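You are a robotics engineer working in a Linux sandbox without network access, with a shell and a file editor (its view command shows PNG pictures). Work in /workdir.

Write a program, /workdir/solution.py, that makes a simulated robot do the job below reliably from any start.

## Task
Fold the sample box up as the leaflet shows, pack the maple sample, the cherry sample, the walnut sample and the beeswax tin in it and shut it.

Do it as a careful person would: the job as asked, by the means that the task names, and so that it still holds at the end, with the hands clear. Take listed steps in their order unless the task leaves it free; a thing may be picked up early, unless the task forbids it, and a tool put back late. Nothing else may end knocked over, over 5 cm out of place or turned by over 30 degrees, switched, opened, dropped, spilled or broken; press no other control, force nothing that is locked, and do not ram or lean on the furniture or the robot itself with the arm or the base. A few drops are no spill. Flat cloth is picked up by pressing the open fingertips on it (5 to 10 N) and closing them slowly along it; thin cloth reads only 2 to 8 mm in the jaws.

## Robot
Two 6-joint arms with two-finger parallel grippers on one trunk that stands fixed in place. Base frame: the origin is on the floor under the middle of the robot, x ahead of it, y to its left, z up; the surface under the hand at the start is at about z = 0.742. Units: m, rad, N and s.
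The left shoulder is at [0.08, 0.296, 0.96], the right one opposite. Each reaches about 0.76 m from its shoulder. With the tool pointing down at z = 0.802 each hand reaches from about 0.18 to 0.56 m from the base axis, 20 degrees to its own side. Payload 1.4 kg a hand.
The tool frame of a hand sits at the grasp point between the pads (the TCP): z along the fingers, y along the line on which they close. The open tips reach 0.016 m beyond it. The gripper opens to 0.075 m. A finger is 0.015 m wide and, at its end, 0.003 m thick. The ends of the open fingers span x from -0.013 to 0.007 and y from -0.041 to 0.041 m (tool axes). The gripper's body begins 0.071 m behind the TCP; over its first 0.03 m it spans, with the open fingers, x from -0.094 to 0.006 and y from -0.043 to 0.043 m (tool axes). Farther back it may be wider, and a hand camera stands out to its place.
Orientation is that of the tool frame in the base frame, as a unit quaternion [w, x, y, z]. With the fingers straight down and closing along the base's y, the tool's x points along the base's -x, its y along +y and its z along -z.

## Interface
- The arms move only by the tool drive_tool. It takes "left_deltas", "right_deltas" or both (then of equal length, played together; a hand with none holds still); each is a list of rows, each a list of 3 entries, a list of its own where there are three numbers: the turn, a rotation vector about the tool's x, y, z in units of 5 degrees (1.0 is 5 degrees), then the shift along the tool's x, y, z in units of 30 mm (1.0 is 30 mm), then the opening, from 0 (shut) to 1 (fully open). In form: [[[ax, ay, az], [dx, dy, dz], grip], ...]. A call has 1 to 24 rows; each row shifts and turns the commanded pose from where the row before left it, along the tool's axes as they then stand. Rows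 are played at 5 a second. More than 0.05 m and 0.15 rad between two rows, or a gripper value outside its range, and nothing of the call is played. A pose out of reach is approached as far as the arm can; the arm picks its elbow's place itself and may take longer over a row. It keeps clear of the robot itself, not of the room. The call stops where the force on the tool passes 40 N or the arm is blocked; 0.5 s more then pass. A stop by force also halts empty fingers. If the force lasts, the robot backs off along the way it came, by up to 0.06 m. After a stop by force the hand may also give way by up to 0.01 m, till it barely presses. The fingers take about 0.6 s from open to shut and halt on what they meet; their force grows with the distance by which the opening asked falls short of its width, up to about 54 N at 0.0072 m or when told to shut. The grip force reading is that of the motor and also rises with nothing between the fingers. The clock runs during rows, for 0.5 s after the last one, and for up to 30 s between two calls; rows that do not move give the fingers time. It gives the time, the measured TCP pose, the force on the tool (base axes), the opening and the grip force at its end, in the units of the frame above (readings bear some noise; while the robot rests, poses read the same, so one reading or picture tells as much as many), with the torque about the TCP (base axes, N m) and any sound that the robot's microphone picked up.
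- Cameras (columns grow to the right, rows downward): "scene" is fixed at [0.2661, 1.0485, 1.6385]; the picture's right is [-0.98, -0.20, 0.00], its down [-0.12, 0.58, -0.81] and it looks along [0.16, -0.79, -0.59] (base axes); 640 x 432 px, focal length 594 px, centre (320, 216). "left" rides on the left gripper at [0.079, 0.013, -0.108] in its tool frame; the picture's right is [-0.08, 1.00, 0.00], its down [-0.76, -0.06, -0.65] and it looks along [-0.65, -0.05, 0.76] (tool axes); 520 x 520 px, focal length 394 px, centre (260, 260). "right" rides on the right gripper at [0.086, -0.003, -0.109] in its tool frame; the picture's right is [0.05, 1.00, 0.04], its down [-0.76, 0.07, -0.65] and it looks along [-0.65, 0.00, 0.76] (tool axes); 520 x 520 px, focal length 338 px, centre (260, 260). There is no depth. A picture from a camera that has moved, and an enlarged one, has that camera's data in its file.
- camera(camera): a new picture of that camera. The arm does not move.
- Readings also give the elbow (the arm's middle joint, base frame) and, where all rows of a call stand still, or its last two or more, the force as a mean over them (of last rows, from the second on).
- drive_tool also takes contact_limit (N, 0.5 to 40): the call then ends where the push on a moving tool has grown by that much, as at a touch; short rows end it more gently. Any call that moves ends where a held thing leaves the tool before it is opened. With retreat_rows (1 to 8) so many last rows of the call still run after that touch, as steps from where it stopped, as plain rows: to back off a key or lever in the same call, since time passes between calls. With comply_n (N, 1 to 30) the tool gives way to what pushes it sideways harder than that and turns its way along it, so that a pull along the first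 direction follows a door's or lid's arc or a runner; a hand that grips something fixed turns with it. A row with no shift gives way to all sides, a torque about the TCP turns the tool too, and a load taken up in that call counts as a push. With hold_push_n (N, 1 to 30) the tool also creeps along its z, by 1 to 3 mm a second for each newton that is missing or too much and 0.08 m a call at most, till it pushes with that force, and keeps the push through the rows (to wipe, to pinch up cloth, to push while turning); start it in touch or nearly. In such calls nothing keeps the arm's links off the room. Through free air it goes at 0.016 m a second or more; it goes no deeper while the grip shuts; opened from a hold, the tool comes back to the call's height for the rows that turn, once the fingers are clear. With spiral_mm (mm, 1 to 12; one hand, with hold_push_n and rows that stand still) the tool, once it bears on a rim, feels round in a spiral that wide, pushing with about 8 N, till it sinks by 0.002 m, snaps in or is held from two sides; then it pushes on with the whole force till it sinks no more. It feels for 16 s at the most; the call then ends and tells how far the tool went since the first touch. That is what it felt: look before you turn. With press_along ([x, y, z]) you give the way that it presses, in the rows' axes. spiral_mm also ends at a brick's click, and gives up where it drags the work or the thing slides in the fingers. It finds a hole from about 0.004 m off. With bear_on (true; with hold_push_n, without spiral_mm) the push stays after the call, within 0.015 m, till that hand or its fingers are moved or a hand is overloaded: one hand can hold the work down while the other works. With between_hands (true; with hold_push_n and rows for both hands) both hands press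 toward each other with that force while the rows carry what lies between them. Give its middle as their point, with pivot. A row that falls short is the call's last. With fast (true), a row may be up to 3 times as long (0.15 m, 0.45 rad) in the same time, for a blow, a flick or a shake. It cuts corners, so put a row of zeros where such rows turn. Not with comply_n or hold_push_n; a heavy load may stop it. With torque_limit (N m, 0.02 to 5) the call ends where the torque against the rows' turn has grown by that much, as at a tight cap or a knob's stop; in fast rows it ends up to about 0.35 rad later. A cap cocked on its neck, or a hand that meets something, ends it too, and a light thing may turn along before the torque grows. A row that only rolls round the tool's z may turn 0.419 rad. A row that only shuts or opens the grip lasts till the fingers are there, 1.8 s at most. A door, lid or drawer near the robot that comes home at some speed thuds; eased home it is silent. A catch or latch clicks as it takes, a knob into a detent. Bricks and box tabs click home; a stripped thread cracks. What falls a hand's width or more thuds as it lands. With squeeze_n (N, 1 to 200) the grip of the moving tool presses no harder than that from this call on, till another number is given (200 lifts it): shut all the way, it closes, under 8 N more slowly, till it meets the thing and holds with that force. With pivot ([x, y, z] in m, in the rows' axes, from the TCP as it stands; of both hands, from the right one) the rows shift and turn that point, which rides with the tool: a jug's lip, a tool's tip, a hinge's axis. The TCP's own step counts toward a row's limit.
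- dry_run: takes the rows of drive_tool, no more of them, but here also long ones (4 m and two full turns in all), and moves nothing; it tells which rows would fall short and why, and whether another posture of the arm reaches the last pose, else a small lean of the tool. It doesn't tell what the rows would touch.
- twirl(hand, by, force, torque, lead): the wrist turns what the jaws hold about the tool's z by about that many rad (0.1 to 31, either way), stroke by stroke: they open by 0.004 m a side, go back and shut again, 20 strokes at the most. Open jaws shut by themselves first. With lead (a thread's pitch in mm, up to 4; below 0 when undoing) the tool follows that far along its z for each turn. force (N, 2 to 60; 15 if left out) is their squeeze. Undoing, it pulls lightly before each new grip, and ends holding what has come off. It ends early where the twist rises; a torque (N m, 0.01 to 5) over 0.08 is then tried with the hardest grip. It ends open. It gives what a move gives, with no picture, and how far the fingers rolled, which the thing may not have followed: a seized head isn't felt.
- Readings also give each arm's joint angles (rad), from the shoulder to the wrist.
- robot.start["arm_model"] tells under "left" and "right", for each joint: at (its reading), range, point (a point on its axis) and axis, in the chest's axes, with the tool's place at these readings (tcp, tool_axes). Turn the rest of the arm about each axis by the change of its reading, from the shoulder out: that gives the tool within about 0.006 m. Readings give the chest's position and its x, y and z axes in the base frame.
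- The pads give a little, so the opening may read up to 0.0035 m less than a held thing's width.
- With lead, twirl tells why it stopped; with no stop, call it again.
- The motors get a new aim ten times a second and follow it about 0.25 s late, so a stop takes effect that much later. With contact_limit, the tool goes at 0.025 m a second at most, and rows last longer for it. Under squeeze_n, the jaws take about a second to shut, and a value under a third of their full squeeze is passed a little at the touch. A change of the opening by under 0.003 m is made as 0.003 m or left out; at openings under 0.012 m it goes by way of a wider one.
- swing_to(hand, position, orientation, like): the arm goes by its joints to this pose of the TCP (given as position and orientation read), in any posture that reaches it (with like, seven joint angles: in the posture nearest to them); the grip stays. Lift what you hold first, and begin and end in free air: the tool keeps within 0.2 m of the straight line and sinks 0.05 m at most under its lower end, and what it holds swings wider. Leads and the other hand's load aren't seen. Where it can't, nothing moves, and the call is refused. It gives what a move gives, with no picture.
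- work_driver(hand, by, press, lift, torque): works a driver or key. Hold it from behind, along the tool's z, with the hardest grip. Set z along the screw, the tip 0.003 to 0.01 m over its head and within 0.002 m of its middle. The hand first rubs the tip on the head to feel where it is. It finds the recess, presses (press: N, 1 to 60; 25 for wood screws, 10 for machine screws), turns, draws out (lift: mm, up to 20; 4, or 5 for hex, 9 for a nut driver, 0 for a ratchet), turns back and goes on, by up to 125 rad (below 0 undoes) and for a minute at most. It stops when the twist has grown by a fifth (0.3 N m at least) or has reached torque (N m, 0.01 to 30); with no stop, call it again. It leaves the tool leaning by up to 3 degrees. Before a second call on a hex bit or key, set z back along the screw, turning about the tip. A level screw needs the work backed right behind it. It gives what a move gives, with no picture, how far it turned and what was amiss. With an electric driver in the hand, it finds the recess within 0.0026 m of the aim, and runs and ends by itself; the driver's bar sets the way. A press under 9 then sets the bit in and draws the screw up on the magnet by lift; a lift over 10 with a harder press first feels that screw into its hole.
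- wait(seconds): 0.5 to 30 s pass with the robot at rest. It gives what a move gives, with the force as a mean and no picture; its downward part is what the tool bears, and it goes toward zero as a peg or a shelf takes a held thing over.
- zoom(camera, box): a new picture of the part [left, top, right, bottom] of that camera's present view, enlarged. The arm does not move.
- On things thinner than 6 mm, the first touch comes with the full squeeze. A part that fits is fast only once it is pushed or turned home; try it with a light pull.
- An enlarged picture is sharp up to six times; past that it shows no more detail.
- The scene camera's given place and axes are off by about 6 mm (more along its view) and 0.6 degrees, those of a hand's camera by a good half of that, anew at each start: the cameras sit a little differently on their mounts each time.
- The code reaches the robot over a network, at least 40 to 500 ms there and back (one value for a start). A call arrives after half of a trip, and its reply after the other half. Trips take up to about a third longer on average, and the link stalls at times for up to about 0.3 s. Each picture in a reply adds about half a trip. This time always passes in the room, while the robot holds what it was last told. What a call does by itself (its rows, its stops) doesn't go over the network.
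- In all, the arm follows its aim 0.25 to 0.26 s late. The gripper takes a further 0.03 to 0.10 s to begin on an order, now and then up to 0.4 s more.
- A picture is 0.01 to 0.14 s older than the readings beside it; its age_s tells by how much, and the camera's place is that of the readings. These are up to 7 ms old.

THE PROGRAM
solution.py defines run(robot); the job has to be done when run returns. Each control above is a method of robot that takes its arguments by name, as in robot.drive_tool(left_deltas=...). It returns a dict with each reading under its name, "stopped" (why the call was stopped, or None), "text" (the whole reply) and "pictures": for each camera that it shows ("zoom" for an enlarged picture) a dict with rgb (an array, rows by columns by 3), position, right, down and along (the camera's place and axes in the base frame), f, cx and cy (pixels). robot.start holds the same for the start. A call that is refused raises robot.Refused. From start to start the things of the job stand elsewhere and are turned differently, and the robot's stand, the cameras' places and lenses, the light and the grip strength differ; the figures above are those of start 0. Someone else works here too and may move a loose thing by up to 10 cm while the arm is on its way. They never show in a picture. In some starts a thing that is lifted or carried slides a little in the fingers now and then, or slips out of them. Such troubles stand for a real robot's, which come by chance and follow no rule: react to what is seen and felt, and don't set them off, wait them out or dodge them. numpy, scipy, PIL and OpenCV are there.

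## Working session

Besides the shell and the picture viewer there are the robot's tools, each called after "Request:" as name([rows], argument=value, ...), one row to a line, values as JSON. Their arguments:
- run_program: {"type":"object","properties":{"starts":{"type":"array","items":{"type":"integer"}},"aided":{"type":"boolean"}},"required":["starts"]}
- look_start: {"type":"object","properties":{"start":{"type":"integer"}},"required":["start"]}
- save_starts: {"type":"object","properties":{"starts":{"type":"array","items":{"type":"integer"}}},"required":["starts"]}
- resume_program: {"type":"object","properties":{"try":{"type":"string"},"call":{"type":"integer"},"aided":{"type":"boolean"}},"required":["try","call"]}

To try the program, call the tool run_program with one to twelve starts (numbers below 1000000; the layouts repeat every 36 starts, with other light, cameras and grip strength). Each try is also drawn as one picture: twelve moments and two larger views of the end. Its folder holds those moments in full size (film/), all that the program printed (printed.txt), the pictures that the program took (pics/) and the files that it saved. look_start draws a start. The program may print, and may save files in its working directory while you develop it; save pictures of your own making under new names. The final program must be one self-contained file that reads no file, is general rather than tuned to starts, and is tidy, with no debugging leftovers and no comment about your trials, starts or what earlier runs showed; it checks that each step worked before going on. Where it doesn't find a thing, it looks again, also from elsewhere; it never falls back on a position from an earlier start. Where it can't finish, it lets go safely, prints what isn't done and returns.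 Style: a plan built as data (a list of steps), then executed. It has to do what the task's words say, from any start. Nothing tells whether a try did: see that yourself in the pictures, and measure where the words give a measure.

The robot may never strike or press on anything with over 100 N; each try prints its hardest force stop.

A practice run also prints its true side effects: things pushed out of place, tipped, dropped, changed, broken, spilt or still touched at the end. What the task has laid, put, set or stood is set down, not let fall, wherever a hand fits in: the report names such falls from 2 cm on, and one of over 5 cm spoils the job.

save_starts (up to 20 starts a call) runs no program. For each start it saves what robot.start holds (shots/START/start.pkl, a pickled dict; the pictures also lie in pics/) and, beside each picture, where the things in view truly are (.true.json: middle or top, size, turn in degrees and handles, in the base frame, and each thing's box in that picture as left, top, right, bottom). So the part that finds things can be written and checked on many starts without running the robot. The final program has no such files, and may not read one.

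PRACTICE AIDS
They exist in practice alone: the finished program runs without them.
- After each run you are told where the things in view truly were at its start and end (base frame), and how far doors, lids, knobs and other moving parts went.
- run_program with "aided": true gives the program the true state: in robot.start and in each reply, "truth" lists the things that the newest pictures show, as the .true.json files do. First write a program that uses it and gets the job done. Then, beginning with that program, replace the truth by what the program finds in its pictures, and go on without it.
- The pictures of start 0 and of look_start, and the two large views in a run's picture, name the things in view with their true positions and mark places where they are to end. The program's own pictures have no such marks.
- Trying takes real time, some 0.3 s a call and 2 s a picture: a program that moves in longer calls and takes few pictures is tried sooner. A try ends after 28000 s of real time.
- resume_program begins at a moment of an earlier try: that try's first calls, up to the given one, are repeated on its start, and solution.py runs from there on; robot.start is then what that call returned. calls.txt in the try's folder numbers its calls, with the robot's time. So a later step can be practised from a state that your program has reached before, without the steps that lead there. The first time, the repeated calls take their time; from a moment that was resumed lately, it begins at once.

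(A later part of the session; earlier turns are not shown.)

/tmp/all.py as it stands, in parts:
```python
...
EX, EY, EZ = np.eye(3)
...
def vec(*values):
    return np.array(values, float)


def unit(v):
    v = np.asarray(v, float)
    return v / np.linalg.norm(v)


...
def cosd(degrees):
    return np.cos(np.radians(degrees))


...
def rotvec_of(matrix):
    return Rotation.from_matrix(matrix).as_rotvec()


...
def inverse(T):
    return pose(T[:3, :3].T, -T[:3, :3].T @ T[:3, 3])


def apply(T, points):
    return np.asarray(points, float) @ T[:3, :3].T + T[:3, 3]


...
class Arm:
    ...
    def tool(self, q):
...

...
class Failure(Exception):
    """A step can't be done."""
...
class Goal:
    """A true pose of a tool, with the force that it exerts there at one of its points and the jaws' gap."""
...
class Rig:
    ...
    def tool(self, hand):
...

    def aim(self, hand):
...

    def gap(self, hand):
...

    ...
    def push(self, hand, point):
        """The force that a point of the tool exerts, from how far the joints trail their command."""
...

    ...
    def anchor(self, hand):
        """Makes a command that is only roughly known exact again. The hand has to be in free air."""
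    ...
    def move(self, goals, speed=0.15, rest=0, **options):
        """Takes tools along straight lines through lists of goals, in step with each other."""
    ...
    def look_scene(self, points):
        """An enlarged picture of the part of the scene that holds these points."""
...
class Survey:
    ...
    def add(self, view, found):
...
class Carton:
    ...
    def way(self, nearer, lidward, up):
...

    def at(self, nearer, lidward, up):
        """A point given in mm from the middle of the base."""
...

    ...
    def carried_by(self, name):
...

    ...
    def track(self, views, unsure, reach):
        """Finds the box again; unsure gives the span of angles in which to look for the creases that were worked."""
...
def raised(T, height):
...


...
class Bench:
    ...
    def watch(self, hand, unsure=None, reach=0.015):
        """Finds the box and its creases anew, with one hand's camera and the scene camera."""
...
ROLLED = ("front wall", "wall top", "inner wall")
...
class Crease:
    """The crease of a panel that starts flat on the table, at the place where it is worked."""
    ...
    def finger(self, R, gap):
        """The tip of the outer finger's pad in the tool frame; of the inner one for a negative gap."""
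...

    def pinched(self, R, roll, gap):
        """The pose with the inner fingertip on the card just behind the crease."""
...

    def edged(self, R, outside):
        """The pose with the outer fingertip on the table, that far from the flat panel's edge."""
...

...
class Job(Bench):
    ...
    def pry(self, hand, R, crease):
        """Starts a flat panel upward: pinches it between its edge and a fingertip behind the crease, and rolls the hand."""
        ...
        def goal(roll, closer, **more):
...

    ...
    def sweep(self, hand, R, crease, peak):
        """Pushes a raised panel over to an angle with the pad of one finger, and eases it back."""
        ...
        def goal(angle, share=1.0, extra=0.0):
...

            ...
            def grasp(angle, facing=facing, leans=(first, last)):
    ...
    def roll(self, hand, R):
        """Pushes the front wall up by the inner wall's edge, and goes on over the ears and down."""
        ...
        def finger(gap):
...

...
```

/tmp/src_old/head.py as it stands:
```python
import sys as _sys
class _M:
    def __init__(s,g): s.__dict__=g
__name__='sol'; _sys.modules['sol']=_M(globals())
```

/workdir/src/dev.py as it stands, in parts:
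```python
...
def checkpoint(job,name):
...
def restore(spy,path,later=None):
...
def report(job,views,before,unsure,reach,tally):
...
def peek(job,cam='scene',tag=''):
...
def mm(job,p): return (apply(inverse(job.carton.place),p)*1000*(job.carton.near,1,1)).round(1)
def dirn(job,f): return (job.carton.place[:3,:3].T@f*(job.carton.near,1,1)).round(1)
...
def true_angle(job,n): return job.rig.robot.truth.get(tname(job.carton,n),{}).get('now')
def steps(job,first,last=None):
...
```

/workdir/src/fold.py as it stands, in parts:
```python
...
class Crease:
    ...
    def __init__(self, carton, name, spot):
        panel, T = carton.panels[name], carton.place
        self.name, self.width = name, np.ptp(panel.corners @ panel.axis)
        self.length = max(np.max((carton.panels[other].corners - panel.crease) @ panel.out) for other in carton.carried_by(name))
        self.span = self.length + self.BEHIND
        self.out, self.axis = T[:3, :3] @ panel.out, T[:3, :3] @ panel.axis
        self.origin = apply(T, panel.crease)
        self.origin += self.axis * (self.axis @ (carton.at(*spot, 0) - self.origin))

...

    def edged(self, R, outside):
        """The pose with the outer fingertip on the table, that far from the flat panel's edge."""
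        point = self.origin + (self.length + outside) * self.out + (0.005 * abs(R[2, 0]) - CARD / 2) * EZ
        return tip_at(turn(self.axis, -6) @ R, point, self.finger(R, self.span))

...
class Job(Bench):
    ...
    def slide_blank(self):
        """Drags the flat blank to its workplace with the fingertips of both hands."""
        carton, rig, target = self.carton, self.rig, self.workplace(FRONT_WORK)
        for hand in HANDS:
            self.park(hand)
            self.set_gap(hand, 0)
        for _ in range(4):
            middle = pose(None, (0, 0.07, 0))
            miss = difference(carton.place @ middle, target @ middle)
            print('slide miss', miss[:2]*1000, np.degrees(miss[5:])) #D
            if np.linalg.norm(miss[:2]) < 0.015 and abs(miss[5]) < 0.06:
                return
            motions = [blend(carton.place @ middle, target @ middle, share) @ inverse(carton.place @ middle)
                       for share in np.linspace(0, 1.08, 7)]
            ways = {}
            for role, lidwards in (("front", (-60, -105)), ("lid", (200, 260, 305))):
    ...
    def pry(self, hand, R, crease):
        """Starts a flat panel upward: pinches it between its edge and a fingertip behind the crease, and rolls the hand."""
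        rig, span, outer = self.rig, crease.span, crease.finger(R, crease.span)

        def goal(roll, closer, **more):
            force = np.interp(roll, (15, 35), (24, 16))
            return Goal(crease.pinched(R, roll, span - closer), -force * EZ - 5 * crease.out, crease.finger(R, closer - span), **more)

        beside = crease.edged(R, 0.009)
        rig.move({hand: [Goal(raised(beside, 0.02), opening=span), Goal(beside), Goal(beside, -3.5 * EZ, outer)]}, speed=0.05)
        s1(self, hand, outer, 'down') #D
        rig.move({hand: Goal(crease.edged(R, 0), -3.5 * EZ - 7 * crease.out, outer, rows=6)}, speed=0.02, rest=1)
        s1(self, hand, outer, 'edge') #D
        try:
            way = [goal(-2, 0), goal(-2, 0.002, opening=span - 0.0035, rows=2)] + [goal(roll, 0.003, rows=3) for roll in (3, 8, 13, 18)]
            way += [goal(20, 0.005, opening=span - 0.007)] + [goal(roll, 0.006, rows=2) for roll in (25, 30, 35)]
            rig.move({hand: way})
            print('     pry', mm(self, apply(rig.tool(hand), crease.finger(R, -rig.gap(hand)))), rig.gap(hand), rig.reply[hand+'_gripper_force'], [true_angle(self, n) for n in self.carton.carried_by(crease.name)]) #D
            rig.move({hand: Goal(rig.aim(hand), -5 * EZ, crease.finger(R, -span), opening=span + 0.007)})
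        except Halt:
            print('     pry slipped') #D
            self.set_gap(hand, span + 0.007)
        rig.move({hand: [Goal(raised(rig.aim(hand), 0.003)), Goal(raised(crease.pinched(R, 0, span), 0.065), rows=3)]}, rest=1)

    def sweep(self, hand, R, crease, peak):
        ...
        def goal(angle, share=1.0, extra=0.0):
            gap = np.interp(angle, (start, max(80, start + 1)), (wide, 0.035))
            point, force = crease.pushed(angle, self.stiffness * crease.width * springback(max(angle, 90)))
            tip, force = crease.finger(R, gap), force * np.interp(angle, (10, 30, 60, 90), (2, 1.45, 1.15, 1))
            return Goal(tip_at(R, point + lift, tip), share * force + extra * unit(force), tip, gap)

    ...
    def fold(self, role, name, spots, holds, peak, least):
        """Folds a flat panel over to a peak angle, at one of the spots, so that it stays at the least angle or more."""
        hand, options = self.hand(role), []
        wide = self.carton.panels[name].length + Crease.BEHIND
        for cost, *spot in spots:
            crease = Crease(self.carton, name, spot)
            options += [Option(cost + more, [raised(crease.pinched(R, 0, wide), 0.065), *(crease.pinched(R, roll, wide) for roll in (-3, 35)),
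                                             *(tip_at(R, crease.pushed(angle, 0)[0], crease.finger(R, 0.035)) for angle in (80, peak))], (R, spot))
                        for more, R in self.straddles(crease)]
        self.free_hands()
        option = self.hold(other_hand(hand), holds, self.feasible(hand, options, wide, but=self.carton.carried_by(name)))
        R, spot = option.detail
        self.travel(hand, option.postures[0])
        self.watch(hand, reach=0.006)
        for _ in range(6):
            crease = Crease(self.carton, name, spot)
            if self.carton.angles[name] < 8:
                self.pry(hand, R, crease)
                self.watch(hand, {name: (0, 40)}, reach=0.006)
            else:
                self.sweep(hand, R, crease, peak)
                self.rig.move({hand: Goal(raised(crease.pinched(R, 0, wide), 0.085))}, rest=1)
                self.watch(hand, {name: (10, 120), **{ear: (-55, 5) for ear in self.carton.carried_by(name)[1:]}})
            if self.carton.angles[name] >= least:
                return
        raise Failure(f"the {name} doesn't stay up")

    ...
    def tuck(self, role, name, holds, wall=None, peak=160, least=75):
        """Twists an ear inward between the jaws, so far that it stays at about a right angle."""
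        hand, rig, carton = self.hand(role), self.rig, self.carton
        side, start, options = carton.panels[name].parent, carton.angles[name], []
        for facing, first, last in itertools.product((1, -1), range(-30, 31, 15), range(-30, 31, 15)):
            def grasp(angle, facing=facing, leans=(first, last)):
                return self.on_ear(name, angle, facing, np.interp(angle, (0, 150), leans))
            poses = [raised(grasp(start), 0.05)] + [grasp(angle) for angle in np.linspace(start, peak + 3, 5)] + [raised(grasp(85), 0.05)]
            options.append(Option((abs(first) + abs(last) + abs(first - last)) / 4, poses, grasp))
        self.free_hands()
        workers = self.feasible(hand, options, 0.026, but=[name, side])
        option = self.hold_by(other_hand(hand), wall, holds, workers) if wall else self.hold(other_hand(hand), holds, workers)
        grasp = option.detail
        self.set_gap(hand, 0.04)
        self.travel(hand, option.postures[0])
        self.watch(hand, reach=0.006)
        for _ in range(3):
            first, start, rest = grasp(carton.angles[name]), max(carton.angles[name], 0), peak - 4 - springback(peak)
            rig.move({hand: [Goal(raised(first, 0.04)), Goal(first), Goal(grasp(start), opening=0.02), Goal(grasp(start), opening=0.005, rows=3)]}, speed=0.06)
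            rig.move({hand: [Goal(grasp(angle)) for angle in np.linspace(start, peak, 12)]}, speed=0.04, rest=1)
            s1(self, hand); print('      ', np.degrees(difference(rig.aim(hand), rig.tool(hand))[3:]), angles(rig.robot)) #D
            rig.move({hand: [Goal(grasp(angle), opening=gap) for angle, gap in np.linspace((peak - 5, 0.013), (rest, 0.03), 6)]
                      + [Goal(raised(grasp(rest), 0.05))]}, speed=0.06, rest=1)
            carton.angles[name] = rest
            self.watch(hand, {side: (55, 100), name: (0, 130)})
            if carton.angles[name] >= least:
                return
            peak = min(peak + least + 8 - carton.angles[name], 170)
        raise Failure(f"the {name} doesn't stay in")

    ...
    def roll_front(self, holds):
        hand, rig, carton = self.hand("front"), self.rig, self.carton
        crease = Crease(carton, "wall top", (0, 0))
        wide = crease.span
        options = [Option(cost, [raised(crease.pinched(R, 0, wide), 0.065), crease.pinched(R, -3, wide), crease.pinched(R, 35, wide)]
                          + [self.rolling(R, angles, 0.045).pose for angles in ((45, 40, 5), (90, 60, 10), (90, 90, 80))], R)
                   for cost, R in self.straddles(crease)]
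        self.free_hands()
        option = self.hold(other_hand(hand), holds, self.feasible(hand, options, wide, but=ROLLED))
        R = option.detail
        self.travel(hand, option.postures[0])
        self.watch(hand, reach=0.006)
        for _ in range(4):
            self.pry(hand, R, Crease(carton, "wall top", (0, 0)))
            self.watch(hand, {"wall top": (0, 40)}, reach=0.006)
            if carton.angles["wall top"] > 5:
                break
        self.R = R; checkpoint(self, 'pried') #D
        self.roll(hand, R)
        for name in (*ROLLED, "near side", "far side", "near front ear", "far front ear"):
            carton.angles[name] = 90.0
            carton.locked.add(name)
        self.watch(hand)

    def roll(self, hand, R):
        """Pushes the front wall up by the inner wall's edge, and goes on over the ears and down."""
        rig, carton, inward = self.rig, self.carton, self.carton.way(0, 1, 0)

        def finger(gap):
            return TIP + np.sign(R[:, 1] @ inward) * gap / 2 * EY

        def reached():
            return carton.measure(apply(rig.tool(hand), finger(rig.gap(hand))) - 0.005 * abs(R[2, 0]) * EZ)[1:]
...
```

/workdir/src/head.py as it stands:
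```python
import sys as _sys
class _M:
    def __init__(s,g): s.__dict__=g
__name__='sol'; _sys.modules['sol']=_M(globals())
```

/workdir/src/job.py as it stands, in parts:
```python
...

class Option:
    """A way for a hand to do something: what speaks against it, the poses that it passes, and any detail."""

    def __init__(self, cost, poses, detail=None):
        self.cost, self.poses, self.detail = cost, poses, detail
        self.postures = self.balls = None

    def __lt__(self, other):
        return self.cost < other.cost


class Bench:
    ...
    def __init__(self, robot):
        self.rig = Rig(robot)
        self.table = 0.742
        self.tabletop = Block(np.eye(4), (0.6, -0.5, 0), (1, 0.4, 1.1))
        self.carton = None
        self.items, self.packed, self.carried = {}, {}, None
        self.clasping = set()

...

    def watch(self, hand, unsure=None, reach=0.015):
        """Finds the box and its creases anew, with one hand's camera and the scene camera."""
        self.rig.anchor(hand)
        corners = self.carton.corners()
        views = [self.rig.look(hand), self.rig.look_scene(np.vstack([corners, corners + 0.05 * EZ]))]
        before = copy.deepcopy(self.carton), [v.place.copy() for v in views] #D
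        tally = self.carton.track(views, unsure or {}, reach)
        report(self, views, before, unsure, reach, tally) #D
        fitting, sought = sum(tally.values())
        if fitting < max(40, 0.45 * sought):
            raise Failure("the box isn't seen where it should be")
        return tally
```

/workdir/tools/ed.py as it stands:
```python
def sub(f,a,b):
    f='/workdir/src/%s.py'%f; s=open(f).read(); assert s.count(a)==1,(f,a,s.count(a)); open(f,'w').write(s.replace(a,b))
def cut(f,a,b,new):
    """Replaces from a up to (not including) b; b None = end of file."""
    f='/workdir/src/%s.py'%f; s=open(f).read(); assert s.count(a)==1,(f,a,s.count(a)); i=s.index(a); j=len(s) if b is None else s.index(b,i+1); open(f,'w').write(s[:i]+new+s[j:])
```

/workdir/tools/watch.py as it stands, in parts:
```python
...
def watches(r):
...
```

View /workdir/runs/080_start39/film.png

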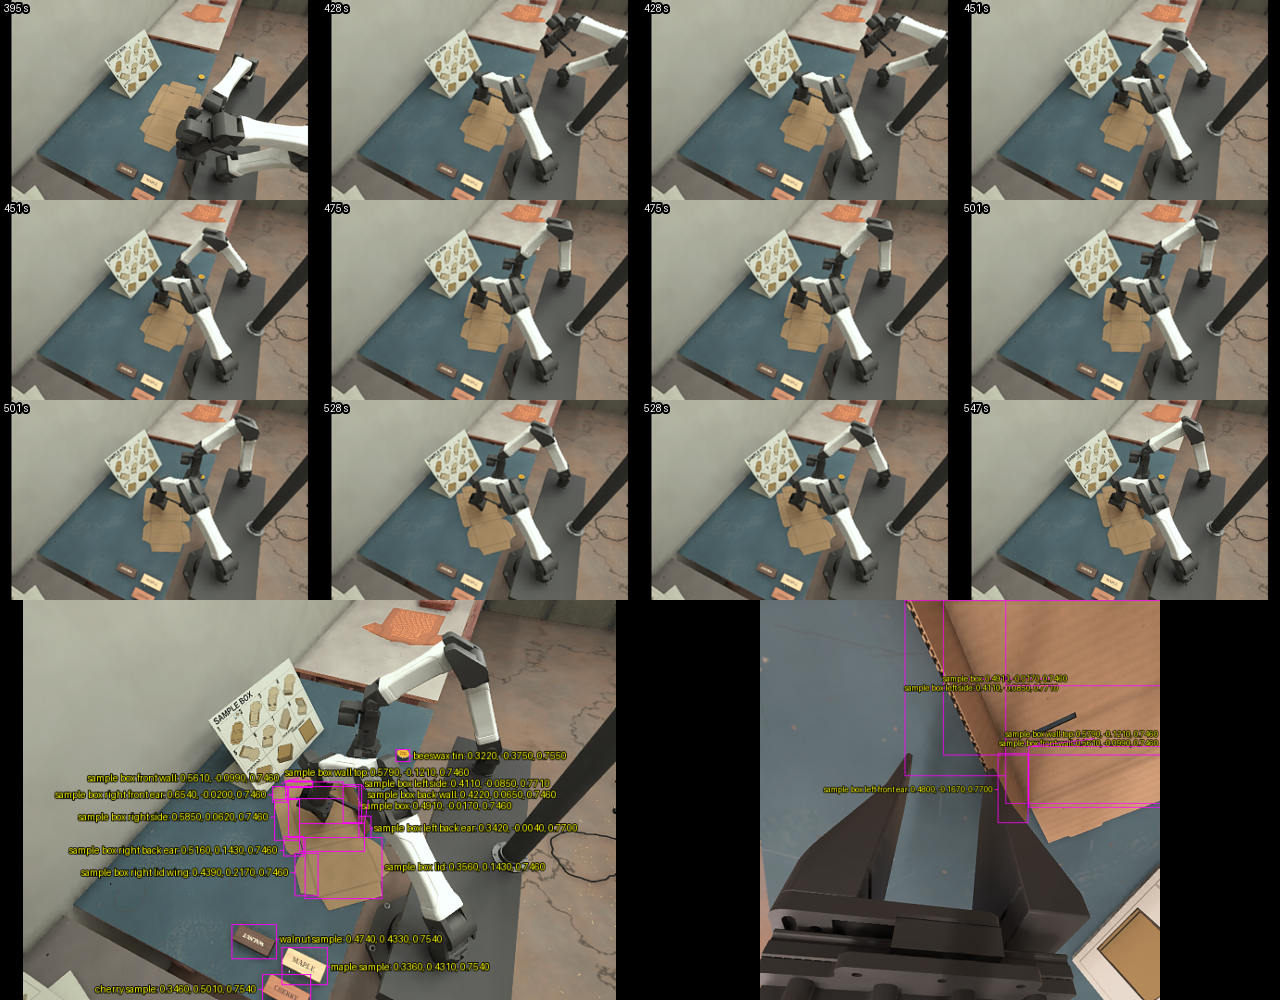

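```bash
cd /workdir && cat tools/watch.py; cat tools/lib.py | head -70
```

```text
# python3 tools/watch.py RUN N[,N..] : overlay of the tracked model on the pictures of a watch
exec(open('/workdir/tools/lib.py').read())
def watches(r):
    L=load_log(r); out=[]
    for i,e in enumerate(L):
        if e['kind']=='watch':
            pics=[p for p in L[:i] if p['kind']=='pic'][-len(e['places']):]
            out.append((e,pics))
    return out
def views_of(e,pics,before=True):
    vs=[]
    for p,pl,h in zip(pics,e['before'][1] if before else e['places'],e['hidden']):
        v=View(p['pic'],p['cam'],pl.copy()); v.hidden=np.unpackbits(h)[:v.hidden.size].reshape(v.hidden.shape); vs.append(v)
    return vs
if _name=='__main__' and len(sys.argv)>2 and sys.argv[0].endswith('watch.py'):
    ims=[]
    for e,pics in watches(sys.argv[1]):
        if str(e['n']) in sys.argv[2].split(','):
            ims+=[overlay(e['after'],v,620/v.size[0],str(e['n'])) for v in views_of(e,pics,False)]
    montage(ims,2)
import pickle,glob,json,time,sys
_name=__name__; exec(open('/workdir/src/head.py').read())
_src=''.join(open(f'/workdir/src/{_f}').read() for _f in open('/workdir/src/ORDER').read().split()); open('/tmp/all.py','w').write(_src); exec(compile(_src,'/tmp/all.py','exec'))
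sys.modules['sol']=sys.modules['__main__']
np.set_printoptions(precision=2,suppress=True,linewidth=200)
def truth_of(s):
    T={}
    for c in ['scene','left','right']:
        for t in json.load(open(f'/workdir/shots/{s}/pics/000_{c}.true.json'))['things']: T[t['name']]=t
    return T
class Fake:
    def __init__(s,start): s.start=start
def start_of(s): return pickle.load(open(f'/workdir/shots/{s}/start.pkl','rb'))
class Kinematic:
    """Stand-in robot: perfect tracking, no pictures."""
    Refused=RuntimeError
    def __init__(s,start,last=None):
        s.start=start; s.r=dict(last or start); s.ch={h:Chain(start,h) for h in HANDS}; s.T={h:read_pose(s.r,h) for h in HANDS}; s.q={h:read_joints(s.r,h) for h in HANDS}; s.trace=[]
    def drive_tool(s,**kw):
        r=dict(s.r); n=0
        for h in HANDS:
            for a,d,g in kw.get(h+'_deltas',[]):
                a=np.radians(5)*np.array(a); d=0.03*np.array(d); assert np.linalg.norm(a)<=0.15 and np.linalg.norm(d)<=0.05,(a,d)
                s.T[h]=s.T[h]@pose(rot(a),d); s.q[h],e=s.ch[h].solve(s.T[h],s.q[h]); r[h+'_finger_gap']=g*0.075
                n=len(kw[h+'_deltas'])
            r[h+'_position']=s.T[h][:3,3]; r[h+'_orientation']=np.roll(Rotation.from_matrix(s.T[h][:3,:3]).as_quat(),1); r[h+'_joint angles']=np.insert(s.q[h],2,0); r[h+'_mean force']=[0,0,0]
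        r['clock']+=n*0.2+0.8; s.r=r; return r
from PIL import Image, ImageDraw
def tname(c,n):
    n=n.replace('near','right' if c.near>0 else 'left').replace('far','left' if c.near>0 else 'right')
    return n.replace('wing','lid wing').replace('flap','lid flap')
def overlay(c,v,sc=1.0,txt=''):
    im=Image.fromarray(v.rgb.astype(np.uint8)); im=im.resize((int(im.width*sc),int(im.height*sc)),Image.LANCZOS); d=ImageDraw.Draw(im)
    e=c.edges(v,c.frames(),c.panels)
    for p,s in zip((e[2]+.5)*sc-.5,e[5]): d.rectangle([p[0]-.5,p[1]-.5,p[0]+.6,p[1]+.6],fill=(0,255,0) if s else (0,255,255))
    d.text((3,3),txt,fill='yellow'); return im
def montage(ims,cols,path='/tmp/m.png'):
    w=max(i.width for i in ims);h=max(i.height for i in ims); M=Image.new('RGB',(w*cols,h*((len(ims)+cols-1)//cols)))
    for k,i in enumerate(ims): M.paste(i,((k%cols)*w,(k//cols)*h))
    M.save(path)
import copy
def rundir(r): return sorted(glob.glob('/workdir/runs/%s*'%('' if r=='last' else r)),key=lambda p:int(p.split('/')[-1].split('_')[0]))[-1]
def load_log(r): return pickle.load(open(rundir(r)+'/log.pkl','rb'))['log']
def load_job(p): r,n=p.split('/'); j,n,st=pickle.load(open(rundir(r)+'/ck_%s.pkl'%n,'rb')); j.rig.robot=Fake(st); j.__dict__.update({**Job(Fake(st)).__dict__,**j.__dict__}); return j
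def mm(job,p): return (apply(inverse(job.carton.place),p)*1000*(job.carton.near,1,1)).round(1)
def dirn(job,f): return (job.carton.place[:3,:3].T@f*(job.carton.near,1,1)).round(1)
def explain(job,hand,poses,gap=0.0,but=(),avoid=(),fingers=6):
    arm=job.rig.arms[hand]; ps=job.postures(hand,poses)
    if ps is None: return 'out of reach'
    B=[arm_balls(arm,q,gap) for q in ps]; names=['table']+[n for n in job.carton.panels if n not in but]+list(job.items)
    low={n:min(t.clearance(b[fingers:]) for b in B) for n,t in zip(names,job.low_things(but))}; n=min(low,key=low.get)
    return 'lim %.1f high %.0f avoid %.0f low %s %.0f q3 %.0f'%(min(min(np.min((q-arm.chain.low)/SAFE_FROM_LOW),np.min((arm.chain.high-q)/SAFE_FROM_HIGH)) for q in ps),1000*min(t.clearance(b) for t in TRUNK+job.leaflet for b in B),1000*min([t.clearance(b) for t in avoid for b in B]+[1]),n,1000*low[n],np.degrees(min(q[2] for q in ps)))
```

```bash
cd /workdir && python3 tools/watch.py 080 185
```

```text
(no output)
```

View /tmp/m.png

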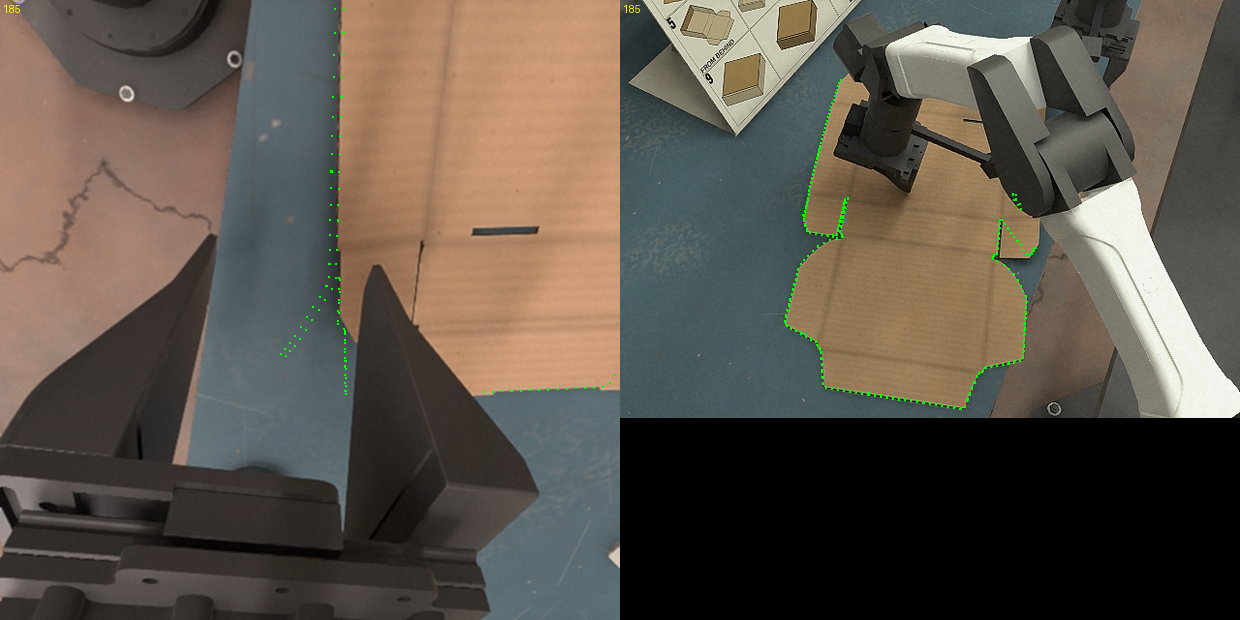

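```bash
cd /workdir && cat > tools/wstat.py <<'E'
exec(open('/workdir/tools/watch.py').read())
for r in sys.argv[1:]:
    out=[]
    for e,pics in watches(r):
        c=e['after']; p=c.at(0,0,0)
        s=[]
        for a,b in zip(e['before'][1],e['places']):
            d=apply(inverse(b),p)-apply(inverse(a),p); ray=unit(apply(inverse(b),p)); s.append(1000*np.linalg.norm(np.cross(d,ray)))
        out.append('%d:%s'%(e['n'],'/'.join('%.0f'%x for x in s)))
    print(r,' '.join(out))
E
python3 tools/wstat.py 076 079 080 065; grep watch runs/079*/printed.txt | cut -c1-170 | tail -22
```

```text
076 124:1/3 132:1/1 169:0/1 177:1/1 185:1/1 192:1/1 198:1/1 204:1/1 210:1/1
079 169:1/1 176:0/0 182:1/0 188:1/0 194:1/0 201:1/0 220:1/0 227:0/0 235:1/0 244:0/0 253:0/0 267:1/1 288:0/1 295:2/1 301:1/1 308:1/1 314:0/1 319:1/1 325:2/1 332:1/1 338:1/0 344:1/1 350:1/0 366:3/4
080 169:0/0 177:1/1 185:5/38 193:2/2 201:1/1 209:1/1 224:1/1
065 488:1/2 494:1/1 500:1/1 506:2/2
  [182] watch ns=1(0.0)[26/26] fit 371/376 moved [ 0. -0.] 0.0 err [-6. -1.  3.] tilt 0
  [188] watch ns=1(0.0)[26/26] fit 375/379 moved [-0.  0.] 0.0 err [-6. -1.  3.] tilt 0
  [194] watch ns=1(0.0)[26/26] fit 372/376 moved [ 0. -0.] 0.0 err [-6. -1.  3.] tilt 0
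  [201] watch ns=15(15.5)[26/26] fit 360/365 moved [1. 0.] 0.2 err [-5. -1.  3.] tilt 0
  [220] watch ns=86(87.1)[34/42] nfe=-16(-16.5)[25/28] nbe=-15(-17.2)[10/19] fit 344/378 moved [3. 1.] 1.4 err [-6. -1.  3.] tilt 0
  [227] watch  fit 346/395 moved [-0.  0.] 0.0 err [-5. -0.  3.] tilt 0
  [235] watch fs=10(7.0)[72/72] fit 422/464 moved [-0.  0.] -0.2 err [-6. -0.  3.] tilt 0
  [244] watch fs=12(8.4)[77/77] ffe=-1(0.0)[30/36] fbe=0(0.0)[46/46] fit 389/426 moved [-7. -1.] -2.5 err [-5. -1.  3.] tilt 0
  [253] watch ns=84(86.8)[14/28] fs=12(8.7)[75/75] ffe=-1(0.0)[28/34] fbe=0(0.0)[46/46] fit 386/421 moved [-6. -0.] -2.3 err [-6. -0.  3.] tilt 0
  [267] watch ns=82(86.7)[16/31] nbe=-14(-17.1)[14/28] fs=84(84.9)[51/60] ffe=-18(-19.5)[5/18] fbe=-21(-22.1)[31/36] fit 310/370 moved [-8. -1.] -2.8 err [-7. -1.  3.] ti
  [288] watch ns=82(86.7)[16/31] nbe=-14(-17.1)[17/29] fs=88(89.5)[44/49] ffe=-19(-20.2)[4/17] fbe=-22(-23.1)[28/36] fit 303/359 moved [-0.  0.] -0.1 err [-7. -1.  3.] ti
  [295] watch  fit 289/350 moved [1. 1.] 0.0 err [-6.  0.  3.] tilt 0
  [301] watch fs=86(87.3)[28/29] ffe=83(81.7)[26/28] fit 300/318 moved [-0. -1.] 0.1 err [-6. -1.  2.] tilt 0
  [308] watch  fit 266/292 moved [2. 0.] -0.2 err [-4. -0.  3.] tilt 0
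  [314] watch ns=86(87.4)[36/51] nfe=73(72.1)[16/19] fit 363/408 moved [-2. -1.] -0.2 err [-5. -1.  3.] tilt 0
  [319] watch ns=79(79.3)[17/33] nfe=89(88.2)[13/18] fit 334/383 moved [ 1. -2.] 0.7 err [-7. -1.  2.] tilt 0
  [325] watch  fit 423/493 moved [ 1. -0.] 0.2 err [-5. -3.  3.] tilt 0
  [332] watch wt=-0(-0.3)[2/2] fit 402/463 moved [-1.  1.] -0.1 err [-5. -1.  3.] tilt 0
  [338] watch wt=-0(-0.3)[2/2] fit 406/465 moved [-0.  0.] -0.0 err [-6. -1.  3.] tilt 0
  [344] watch wt=0(0.1)[2/2] fit 405/464 moved [0. 0.] 0.0 err [-5. -1.  3.] tilt 0
  [350] watch wt=1(-0.1)[2/2] fit 403/463 moved [-1. -0.] -0.0 err [-6. -1.  3.] tilt 0
  [366] watch fw=90(0.0)[8/36] wt=90(-0.1)[24/92] iw=90(-0.0)[7/40] ns=90(79.3)[0/12] ffe=90(81.6)[0/0] fit 356/554 moved [ 1. -5.] 0.5 err [-5. -6.  3.] tilt 0
```

```bash
cd /workdir && python3 - <<'E'
exec(open('/workdir/tools/ed.py').read())
cut('job','    def watch(self, hand, unsure=None, reach=0.015):',None,'''    def watch(self, *hands, reach=0.015):
        """Finds the box and the creases in doubt anew, with these hands' cameras and the scene camera."""
        carton, corners = self.carton, self.carton.corners()
        for hand in hands:
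            self.rig.anchor(hand)
        views = [*map(self.rig.look, hands), self.rig.look_scene(np.vstack([corners, corners + 0.05 * EZ]))]
        place, angles, eyes = carton.place, carton.angles, [view.place for view in views]
        before = copy.deepcopy(self.carton), eyes #D
        for reach in [reach] + [wider for wider in (0.048, 0.12) if wider > reach]:
            carton.angles = dict(angles)
            tally = carton.track(views, self.unsure, reach)
            report(self, views, before, self.unsure, reach, tally) #D
            strain = max(np.linalg.norm(np.cross(*(apply(inverse(T), carton.place[:3, 3]) for T in (eye, view.place))))
                         / np.linalg.norm(eye[:3, 3] - place[:3, 3]) for eye, view in zip(eyes, views))
            if strain < 0.008 and sum(tally.values())[0] > 40 and borne_out(tally, tally) and borne_out(tally, self.unsure):
                self.unsure = {}
                return tally
            carton.place, carton.angles = place, angles
            for view, eye in zip(views, eyes):
                view.place = eye
        raise Failure("the box isn't seen where it should be")
''')
sub('job','''class Option:''','''def borne_out(tally, names):
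    """Whether enough of these panels' edges were found where they were looked for."""
    fitting, sought = sum((tally[name] for name in names), vec(2, 0))
    return fitting > 0.43 * sought


class Option:''')
sub('job','''        self.carton = None
''','''        self.carton, self.unsure = None, {}
''')
sub('fold','''    def edged(self, R, outside):
        """The pose with the outer fingertip on the table, that far from the flat panel's edge."""
        point = self.origin + (self.length + outside) * self.out''','''    def edged(self, R, outside):
        """The pose with the outer fingertip on the table, that far outside the panel's edge."""
        point = self.origin + (self.span - self.BEHIND + outside) * self.out''')
sub('fold','self.span = self.length + self.BEHIND','self.span = self.length * cosd(carton.angles[name]) + self.BEHIND')
sub('fold','''opening=span - 0.007)] + [goal(roll, 0.006, rows=2) for roll in (25, 30, 35)]''','''opening=span - 0.007)] + [goal(roll, 0.006) for roll in (25, 30, 35, 40)]''')
sub('fold','''force = np.interp(roll, (15, 35), (24, 16))''','''force = np.interp(roll, (15, 40), (24, 18))''')
sub('fold','''            rig.move({hand: way})
            print('     pry''','''            rig.move({hand: way[:2]})
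            rig.move({hand: way[2:]})
            print('     pry''')
sub('fold','np.interp(angle, (10, 30, 60, 90), (2, 1.45, 1.15, 1))','np.interp(angle - start, (0, 25), (0.8, 1.05))')
cut('fold','''        for _ in range(6):
            crease = Crease(self.carton, name, spot)''','''            if self.carton.angles[name] >= least:''','''        for attempt in range(7):
            crease = Crease(self.carton, name, spot)
            if self.carton.angles[name] < 19 - 2 * attempt:
                self.unsure = {name: (0, 50)}
                self.pry(hand, R, crease)
            else:
                self.unsure = {name: (5, 120), **{ear: (-55, 5) for ear in self.carton.carried_by(name)[1:]}}
                self.sweep(hand, R, crease, peak)
                self.rig.move({hand: Goal(raised(crease.pinched(R, 0, wide), 0.085))}, rest=1)
            self.watch(hand)
''')
sub('fold','''            first, start, rest = grasp(carton.angles[name])''','''            self.unsure = {side: (55, 100), name: (-45, 130)}
            first, start, rest = grasp(carton.angles[name])''')
sub('fold','self.watch(hand, {side: (55, 100), name: (0, 130)})','self.watch(hand)')
cut('fold','''        for _ in range(4):
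            self.pry(hand, R, Crease(carton, "wall top"''','    def roll(self, hand, R)','''        for attempt in range(5):
            if carton.angles["wall top"] < 12 - attempt:
                self.unsure = {"wall top": (0, 45)}
                self.pry(hand, R, Crease(carton, "wall top", (0, 0)))
                self.watch(hand, reach=0.006)
        if carton.angles["wall top"] < 5:
            raise Failure("the inner wall doesn't come off the table")
        self.R = R; checkpoint(self, 'pried') #D
        self.roll(hand, R)
        for name in (*ROLLED, "near side", "far side", "near front ear", "far front ear"):
            carton.angles[name] = 90.0
            carton.locked.add(name)
        if not borne_out(self.watch(hand), ROLLED):
            raise Failure("the front wall doesn't stay rolled")

''')
E
cat > exp/b1.py <<'E'


def main(spy):
    job=restore(spy,'076/s3'); steps(job,4,9)
E
./mk b1; tail -40 runs/070*/printed.txt | cut -c1-230
```

```text
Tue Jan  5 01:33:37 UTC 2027
  [533] watch bw=23(None)[13/17] lid=17(16.8)[30/36] fit 442/668 moved [3. 3.] 0.6 err [ 2. -4.  0.] tilt 0
   choose left cost 58 room 0.05 z [ -0.   64.3 -76.6] q [ 33.  15. 129.  17.  55. -54.] min q3 129
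  [538] watch  fit 487/760 moved [-5.  1.] -0.6 err [ 4. -1.  0.] tilt 0
CHECKPOINT clasped call 538 clock 1449.7
    (50, 30, 30) r aim [  0.  136.6 160.3] is [ -1.9 135.1 161.8] F [ 2.1  1.1 -0.6] push [-0.4 -1.  -0.9] g64.7
       bw=50.7 fw=89.4 iw=90.1 llw=99.3 lid=29.1 lf=100.1 rbe=87.7 rlw=99.5 rs=90.2 wt=89.1 box [0.385, 0.005, 0.736] 176.0 tilt 0
  [541] up: bw=50.7 fw=89.4 iw=90.1 llw=99.3 lid=29.1 lf=100.1 rbe=87.7 rlw=99.5 rs=90.2 wt=89.1 box [0.385, 0.005, 0.736] 176.0 tilt 0
    (70, 36, 30) r aim [  0.   66.5 166.6] is [ -2.1  66.7 166.4] F [ 5.2  3.4 -1.6] push [ 0.  -0.9 -0.7] g54.8
       bw=66.8 fw=89.4 iw=90.1 llw=99.3 lid=39 lf=100.1 rbe=88.3 rlw=99.5 rs=90.2 wt=89.1 box [0.385, 0.005, 0.736] 176.0 tilt 0
  [543] up: bw=66.8 fw=89.4 iw=90.1 llw=99.3 lid=39 lf=100 rbe=88.3 rlw=99.5 rs=90.2 wt=89.1 box [0.385, 0.005, 0.736] 176.0 tilt 0
    (88, 42, 30) r aim [  0.    5.4 146.1] is [ -3.4  19.8 156.3] F [2.1 8.1 6.7] push [ 0.  -5.9 -7.2] g45.1
       bw=81.2 fw=89.4 iw=90.1 llw=99.3 lid=39.9 lf=100 rbe=89.1 rlw=99.8 rs=90.2 wt=89.1 box [0.386, 0.008, 0.736] 177.0 tilt 0
  [545] up: bw=81.2 fw=89.4 iw=90.1 llw=99.3 lid=39.9 lf=100 rbe=89.1 rlw=99.8 rs=90.2 wt=89.1 box [0.386, 0.008, 0.736] 177.0 tilt 0
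    (90, 52, 30) r aim [  0.  -14.5 127.9] is [ -6.1  11.4 155. ] F [ 1.6 13.  13.5] push [ -0.1 -11.4 -14.7] g45.1
       bw=80.7 fw=89.4 iw=90.1 llw=99.3 lid=40.8 lf=100 rbe=89.2 rlw=102.6 rs=91 wt=89.1 box [0.389, 0.015, 0.736] 180.0 tilt 0
  [547] up: bw=80.7 fw=89.4 iw=90.1 llw=99.3 lid=40.8 lf=100 rbe=89.2 rlw=102.6 rs=91.1 wt=89.1 box [0.389, 0.015, 0.736] 180.0 tilt 0
CHECKPOINT half call 547 clock 1467.8
    (90, 65, 30) r aim [ -0.  -29.3 104.3] is [ -7.8 -35.6 129.5] F [6.2 6.9 6.7] push [ 0.1 -3.1 -7.8] g45.1
       bw=75.7 fw=89.4 iw=90 lbe=92.6 llw=98.2 ls=89.1 lid=57.3 lf=102.3 rlw=98.9 wt=89.2 box [0.389, 0.058, 0.736] -171.0 tilt 0
  [551] up: bw=76.1 fw=89.4 iw=90 lbe=93.1 llw=98.1 ls=89.2 lid=57.1 lf=102.3 rlw=98.9 wt=89.2 box [0.389, 0.058, 0.736] -171.0 tilt 0
    (90, 75, 30) r aim [ -0.  -37.   84.4] is [ -0.4 -45.1  90.1] F [-4.  -1.5  1.8] push [-0.4  1.1 -2.1] g44.7
       bw=87.8 fw=89.4 iw=90 llw=96.5 ls=89.9 lid=66.1 lf=99.9 rlw=98.9 rs=91.5 wt=89.2 box [0.389, 0.057, 0.736] -171.0 tilt 0
  [553] up: bw=87.9 fw=89.4 iw=90 llw=96.5 ls=89.9 lid=66.1 lf=99.7 rlw=98.9 rs=91.5 wt=89.2 box [0.389, 0.057, 0.736] -171.0 tilt 0
    (90, 82, 30) r aim [ -0.  -40.2  69.7] is [ -0.5 -44.2  75.8] F [-1.1  0.   1.6] push [-0.3 -0.1 -2.6] g44.7
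       bw=90.2 fw=89.4 iw=90 llw=96.5 ls=89.9 lid=72.3 lf=99.6 rlw=98.9 rs=91.5 wt=89.2 box [0.389, 0.057, 0.736] -171.0 tilt 0
  [555] up: bw=90.2 fw=89.4 iw=90 llw=96.5 ls=89.9 lid=72.4 lf=99.6 rlw=98.9 rs=91.5 wt=89.2 box [0.389, 0.057, 0.736] -171.0 tilt 0
    (90, 90, 30) r aim [ -0.  -41.6  52.6] is [ -0.6 -45.4  58. ] F [ 0.4 -0.3  3.2] push [-0.2  0.2 -2.5] g44.7
       bw=90.2 fw=89.4 iw=90 llw=96.5 ls=89.9 lid=86 lf=99.4 rlw=98.9 rs=91.5 wt=89.2 box [0.389, 0.056, 0.736] -171.0 tilt 0
  [557] up: bw=90.2 fw=89.4 iw=90 llw=96.5 ls=89.9 lid=85.9 lf=99.4 rlw=98.9 rs=91.5 wt=89.2 box [0.389, 0.056, 0.736] -171.0 tilt 0
  [559] up: bw=90.5 fw=89.4 iw=90 llw=96.5 ls=89.9 lid=92.3 lf=99.8 rlw=98.9 rs=91.5 wt=89.2 box [0.388, 0.055, 0.736] -171.0 tilt 0
  [561] up: bw=85.4 fw=89.4 iw=90 llw=96.5 ls=89.9 lid=74 lf=99.4 rlw=98.9 rs=91.5 wt=89.2 box [0.387, 0.058, 0.736] -171.0 tilt 0
                                                                                                                                                                                                                                      
```

Request:
resume_program(try="076_start39", call=164, aided=true)

```text
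start 39: the program ran to its end; ended at 675 s after 104 calls; force stops 1, the hardest at 40 N; side effects: sample box is still touched; picture: runs/081_start39/film.png
truly, at the start (base frame, m): sample box middle [0.487, -0.193, 0.746], turned 19.0 degrees; maple sample middle [0.481, 0.333, 0.754], turned 123.0 degrees; sample box inside top [0.486, -0.191, 0.748], turned 19.0 degrees; cherry sample middle [0.578, 0.221, 0.754], turned -177.0 degrees; walnut sample middle [0.741, 0.145, 0.754], turned -32.0 degrees; beeswax tin middle [0.567, -0.548, 0.755], turned 15.0 degrees; sample box left side middle [0.371, -0.233, 0.746], turned to 0.0 degrees (shut 90.0, open 0.0); sample box left front ear middle [0.406, -0.335, 0.746], turned to -0.0 degrees (shut 90.0, open 0.0); sample box left back ear middle [0.336, -0.132, 0.746], turned to 0.0 degrees (shut 90.0, open 0.0); sample box front wall middle [0.522, -0.295, 0.746], turned to -0.0 degrees (shut 90.0, open 0.0); sample box back wall middle [0.452, -0.092, 0.746], turned to -0.0 degrees (shut 90.0, open 0.0); sample box wall top middle [0.531, -0.322, 0.746], turned to -0.0 degrees (shut 90.0, open 0.0); sample box left lid wing middle [0.312, -0.029, 0.746], turned to 0.0 degrees (shut 90.0, open 0.0); sample box inner wall middle [0.54, -0.349, 0.746], turned to -0.0 degrees (shut 90.0, open 0.0); sample box lid middle [0.418, 0.005, 0.746], turned to 0.0 degrees (shut 90.0, open 0.0); sample box right side middle [0.602, -0.153, 0.746], turned to 0.0 degrees (shut 90.0, open 0.0)
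truly, at the end (base frame, m): sample box middle [0.406, -0.071, 0.746], turned 1.0 degrees; maple sample middle [0.336, 0.431, 0.754], turned -180.0 degrees; cherry sample middle [0.346, 0.501, 0.754], turned 180.0 degrees; walnut sample middle [0.474, 0.433, 0.754], turned 1.0 degrees; beeswax tin middle [0.322, -0.375, 0.755], turned 16.0 degrees; sample box back wall middle [0.404, 0.036, 0.746], turned to 0.0 degrees (shut 90.0, open 0.0); sample box left back ear middle [0.296, 0.032, 0.771], turned to -18.7 degrees (shut 90.0, open 0.0); sample box left side middle [0.307, -0.073, 0.772], turned to 86.1 degrees (shut 90.0, open 0.0); sample box right front ear middle [0.53, -0.176, 0.747], turned to 0.0 degrees (shut 90.0, open 0.0); sample box right side middle [0.528, -0.069, 0.747], turned to 1.7 degrees (shut 90.0, open 0.0); sample box front wall middle [0.408, -0.178, 0.746], turned to 0.0 degrees (shut 90.0, open 0.0); sample box lid middle [0.402, 0.138, 0.746], turned to -0.0 degrees (shut 90.0, open 0.0); sample box wall top middle [0.408, -0.207, 0.746], turned to -0.0 degrees (shut 90.0, open 0.0); sample box right back ear middle [0.526, 0.038, 0.747], turned to 0.0 degrees (shut 90.0, open 0.0); sample box left lid wing middle [0.29, 0.14, 0.746], turned to 0.0 degrees (shut 90.0, open 0.0); sample box inner wall middle [0.409, -0.235, 0.746], turned to -0.0 degrees (shut 90.0, open 0.0)
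truly, parts that move: sample box left side turns from 90 (shut) to 0 (open) degrees: 0 at the start, 0 to 149.6 on the way, 86.1 at the end; sample box left front ear turns from 90 (shut) to 0 (open) degrees: -0 at the start, -38 to -0 on the way, -18.2 at the end; sample box left back ear turns from 90 (shut) to 0 (open) degrees: 0 at the start, -38 to 0 on the way, -18.7 at the end; sample box front wall turns from 90 (shut) to 0 (open) degrees: -0 at the start, -0 to -0 on the way, 0 at the end; sample box back wall turns from 90 (shut) to 0 (open) degrees: -0 at the start, -0 to -0 on the way, 0 at the end; sample box wall top turns from 90 (shut) to 0 (open) degrees: -0 at the start, -0 to -0 on the way, -0 at the end; sample box left lid wing turns from 90 (shut) to 0 (open) degrees: 0 at the start, 0 to 0 on the way, 0 at the end; sample box inner wall turns from 90 (shut) to 0 (open) degrees: -0 at the start, -0 to -0 on the way, -0 at the end
in fold
    raise Failure(f"the {name} doesn't stay up")
sol.Failure: the far side doesn't stay up
```

```bash
cd /workdir && ./out 100 170 | grep -v "  down r\|CHECK"
```

```text
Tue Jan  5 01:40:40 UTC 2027
/workdir/runs/081_start39
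STEP 4 fold up the near side
   work cost 17 room 0.92 at (116 -68 1) lean 10 z (-5 17) q (18 8 136 34 79 107) q3>101 
   hold cost 22 room 1.00 at (-35 60 2) lean 10 z (-13 -12) q (36 53 70 43 88 39) q3>66 apart 42 total 39
  [169] watch  fit 337/343 moved [ 0. -1.] 0.0 err [-6. -2.  3.] tilt 0
    edge r aim [147.5 -68.   -0.6] is [142.7 -72.7  -3.2] F [ 9.8  0.9 -1.5] push [-5.8  0.5 -2.4] g63.4
     pry [ 82.  -74.5  -0.6] 0.055 0.1 [16.0, 0.0, 0.0]
  [177] watch ns=16(16.0)[26/26] fit 356/365 moved [1. 1.] 0.3 err [-5. -1.  3.] tilt 0
    edge r aim [145.6 -68.   -0.6] is [143.8 -72.2  -3.3] F [9.1 1.8 0. ] push [-6.4  0.4 -0.8] g61.9
   [181] stopped in row 2 (right hand): the force on the tool passed its limit at 40 N (the readings are from after the stop); the commanded pose is now the measured one
     pry slipped
  [188] watch ns=17(16.3)[26/26] fit 356/363 moved [-0. -0.] -0.0 err [-5. -0.  3.] tilt 0
    60 r aim [123.1 -68.   30.3] is [126.1 -69.2  28.4] F [ 3.4  0.1 -3.3] push [-4.1 -0.1  1.4] g44.9
  [200] peak: lbe=-38 lfe=-38 ls=149.6 box [0.413, -0.071, 0.746] 4.0 tilt 0
  [204] watch ns=85(86.2)[18/34] nfe=-18(-18.2)[28/32] nbe=-19(-18.7)[14/27] fit 334/381 moved [2. 0.] 1.0 err [-6. -1.  3.] tilt 0
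   (142 s) lbe=-18.7 lfe=-18.2 ls=86.2 box [0.413, -0.071, 0.746] 4.0 tilt 0
STEP 5 fold up the far side
   work cost 22 room 0.92 at (-116 -68 1) lean 10 z (5 17) q (11 55 60 63 79 98) q3>59 
   hold cost 24 room 1.00 at (35 60 2) lean 10 z (-11 -13) q (40 37 99 29 87 81) q3>96 apart 30 total 50
  [212] watch  fit 368/414 moved [-0.  0.] 0.0 err [-6. -1.  3.] tilt 0
    edge r aim [-147.5  -68.    -0.6] is [-144.4  -66.1   -1.6] F [-12.6   0.7   1.9] push [ 6.4 -0.2 -3.3] g63.4
     pry [-75.7 -69.3  -4.6] 0.0547 0.0 [0.0, 0.0, 0.0]
  [220] watch fs=1(0.0)[39/39] fit 393/426 moved [ 0. -0.] -0.1 err [-5. -1.  3.] tilt 0
    edge r aim [-147.5  -68.    -0.6] is [-143.6  -66.4   -1.9] F [-4.2  1.6  2.1] push [ 6.6 -0.2 -3.4] g63.1
     pry [-75.1 -72.6  -4.4] 0.0545 0.0 [0.0, 0.0, 0.0]
  [228] watch fs=2(0.0)[39/39] fit 387/425 moved [-0.  0.] -0.1 err [-6. -1.  3.] tilt 0
    edge r aim [-147.5  -68.    -0.6] is [-141.4  -66.6   -1.6] F [-4.8 -0.5  2. ] push [ 6.4 -0.1 -3.7] g63.4
     pry [-73.6 -71.3  -4.8] 0.0547 0.1 [0.4, 0.0, 0.0]
  [236] watch fs=2(0.4)[40/40] fit 390/416 moved [-2.  0.] -0.8 err [-6. -1.  3.] tilt 0
    edge r aim [-147.5  -68.    -0.6] is [-140.8  -67.8   -1.5] F [-10.4   0.6   3.2] push [ 5.9  0.3 -4.1] g64.6
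     pry [-73.3 -73.3  -4.6] 0.0542 0.1 [2.9, 0.0, 0.0]
  [244] watch fs=6(2.9)[54/54] fit 415/437 moved [-2.  0.] -0.9 err [-6. -1.  3.] tilt 0
    edge r aim [-147.3  -68.    -0.6] is [-143.6  -66.2   -1.7] F [-6.4  0.3  2.5] push [ 6.   0.  -3.8] g62.9
     pry [-75.7 -73.   -4.6] 0.0545 0.0 [0.9, 0.0, 0.0]
  [252] watch fs=2(0.9)[40/40] fit 387/409 moved [-1. -0.] -0.1 err [-6. -1.  3.] tilt 0
    edge r aim [-147.5  -68.    -0.6] is [-143.   -66.9   -1.8] F [-9.4  0.2  3.5] push [ 6.2  0.  -3.8] g63.1
     pry [-74.7 -73.9  -4.7] 0.0547 0.0 [2.9, 0.0, 0.0]
  [260] watch fs=6(2.9)[55/55] fit 411/437 moved [-1.  0.] -0.4 err [-6. -1.  3.] tilt 0
    edge r aim [-147.2  -68.    -0.6] is [-143.9  -67.6   -1.6] F [-8.6 -0.4  2.8] push [ 6.3  0.1 -3.9] g63.4
     pry [-75.4 -74.5  -4.5] 0.0547 0.1 [1.7, 0.0, 0.0]
  [268] watch fs=4(1.7)[43/43] fit 388/415 moved [-1. -1.] -0.1 err [-6. -1.  3.] tilt 0
Traceback (most recent call last):
  File "solution.py", line 2160, in run
    try: main(spy)
         ~~~~^^^^^
  File "solution.py", line 2201, in main
    job=restore(spy,'076/s3'); steps(job,4,9)
                               ~~~~~^^^^^^^^^
  File "solution.py", line 2194, in steps
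    t=time.time(); print('STEP',k,words); action(job,*args); checkpoint(job,'s%d'%k); print('   (%.0f s)'%(time.time()-t),angles(job.rig.robot))
                                          ~~~~~~^^^^^^^^^^^
  File "solution.py", line 1781, in fold
    raise Failure(f"the {name} doesn't stay up")
sol.Failure: the far side doesn't stay up
```

```bash
cd /workdir && cat > exp/b2.py <<'E'


def main(spy):
    job=restore(spy,'081/s4','081:212'); rig=job.rig; hand='right'; R=rig.aim(hand)[:3,:3]
    crease=Crease(job.carton,'far side',(0,-68)); span=crease.span; outer=crease.finger(R,span)
    def say(tag):
        g=rig.gap(hand); T=rig.tool(hand); roll=np.degrees(rotvec_of(T[:3,:3]@R.T)@crease.axis)
        print(tag,'in',mm(job,apply(T,crease.finger(R,-g))),'out',mm(job,apply(T,crease.finger(R,g))),'roll %.1f g %.1f gf %.1f'%(roll,g*1000,rig.reply[hand+'_gripper_force']),'push',dirn(job,rig.push(hand,crease.finger(R,-g))),true_angle(job,'far side'))
    def goal(roll, closer, **more):
        return Goal(crease.pinched(R, roll, span - closer), -24 * EZ - 5 * crease.out, crease.finger(R, closer - span), **more)
    beside = crease.edged(R, 0.009)
    rig.move({hand: [Goal(raised(beside, 0.02), opening=span), Goal(beside), Goal(beside, -3.5 * EZ, outer)]}, speed=0.05); say('down')
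    rig.move({hand: Goal(crease.edged(R, 0), -3.5 * EZ - 7 * crease.out, outer, rows=6)}, speed=0.02, rest=1); say('edge'); peek(job,hand,'p')
    rig.move({hand: goal(-2,0)}); say('press'); peek(job,hand,'p')
    rig.move({hand: goal(-2,0.002,opening=span-0.0035,rows=2)}); say('squeeze'); peek(job,hand,'p')
    for roll in (1,4,7,10,13,16,20,24):
        rig.move({hand: goal(roll,0.003,rows=2)}); say(roll)
        if roll in (4,10,16): peek(job,hand,'p')
E
./mk b2
```

```text
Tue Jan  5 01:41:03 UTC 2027
```

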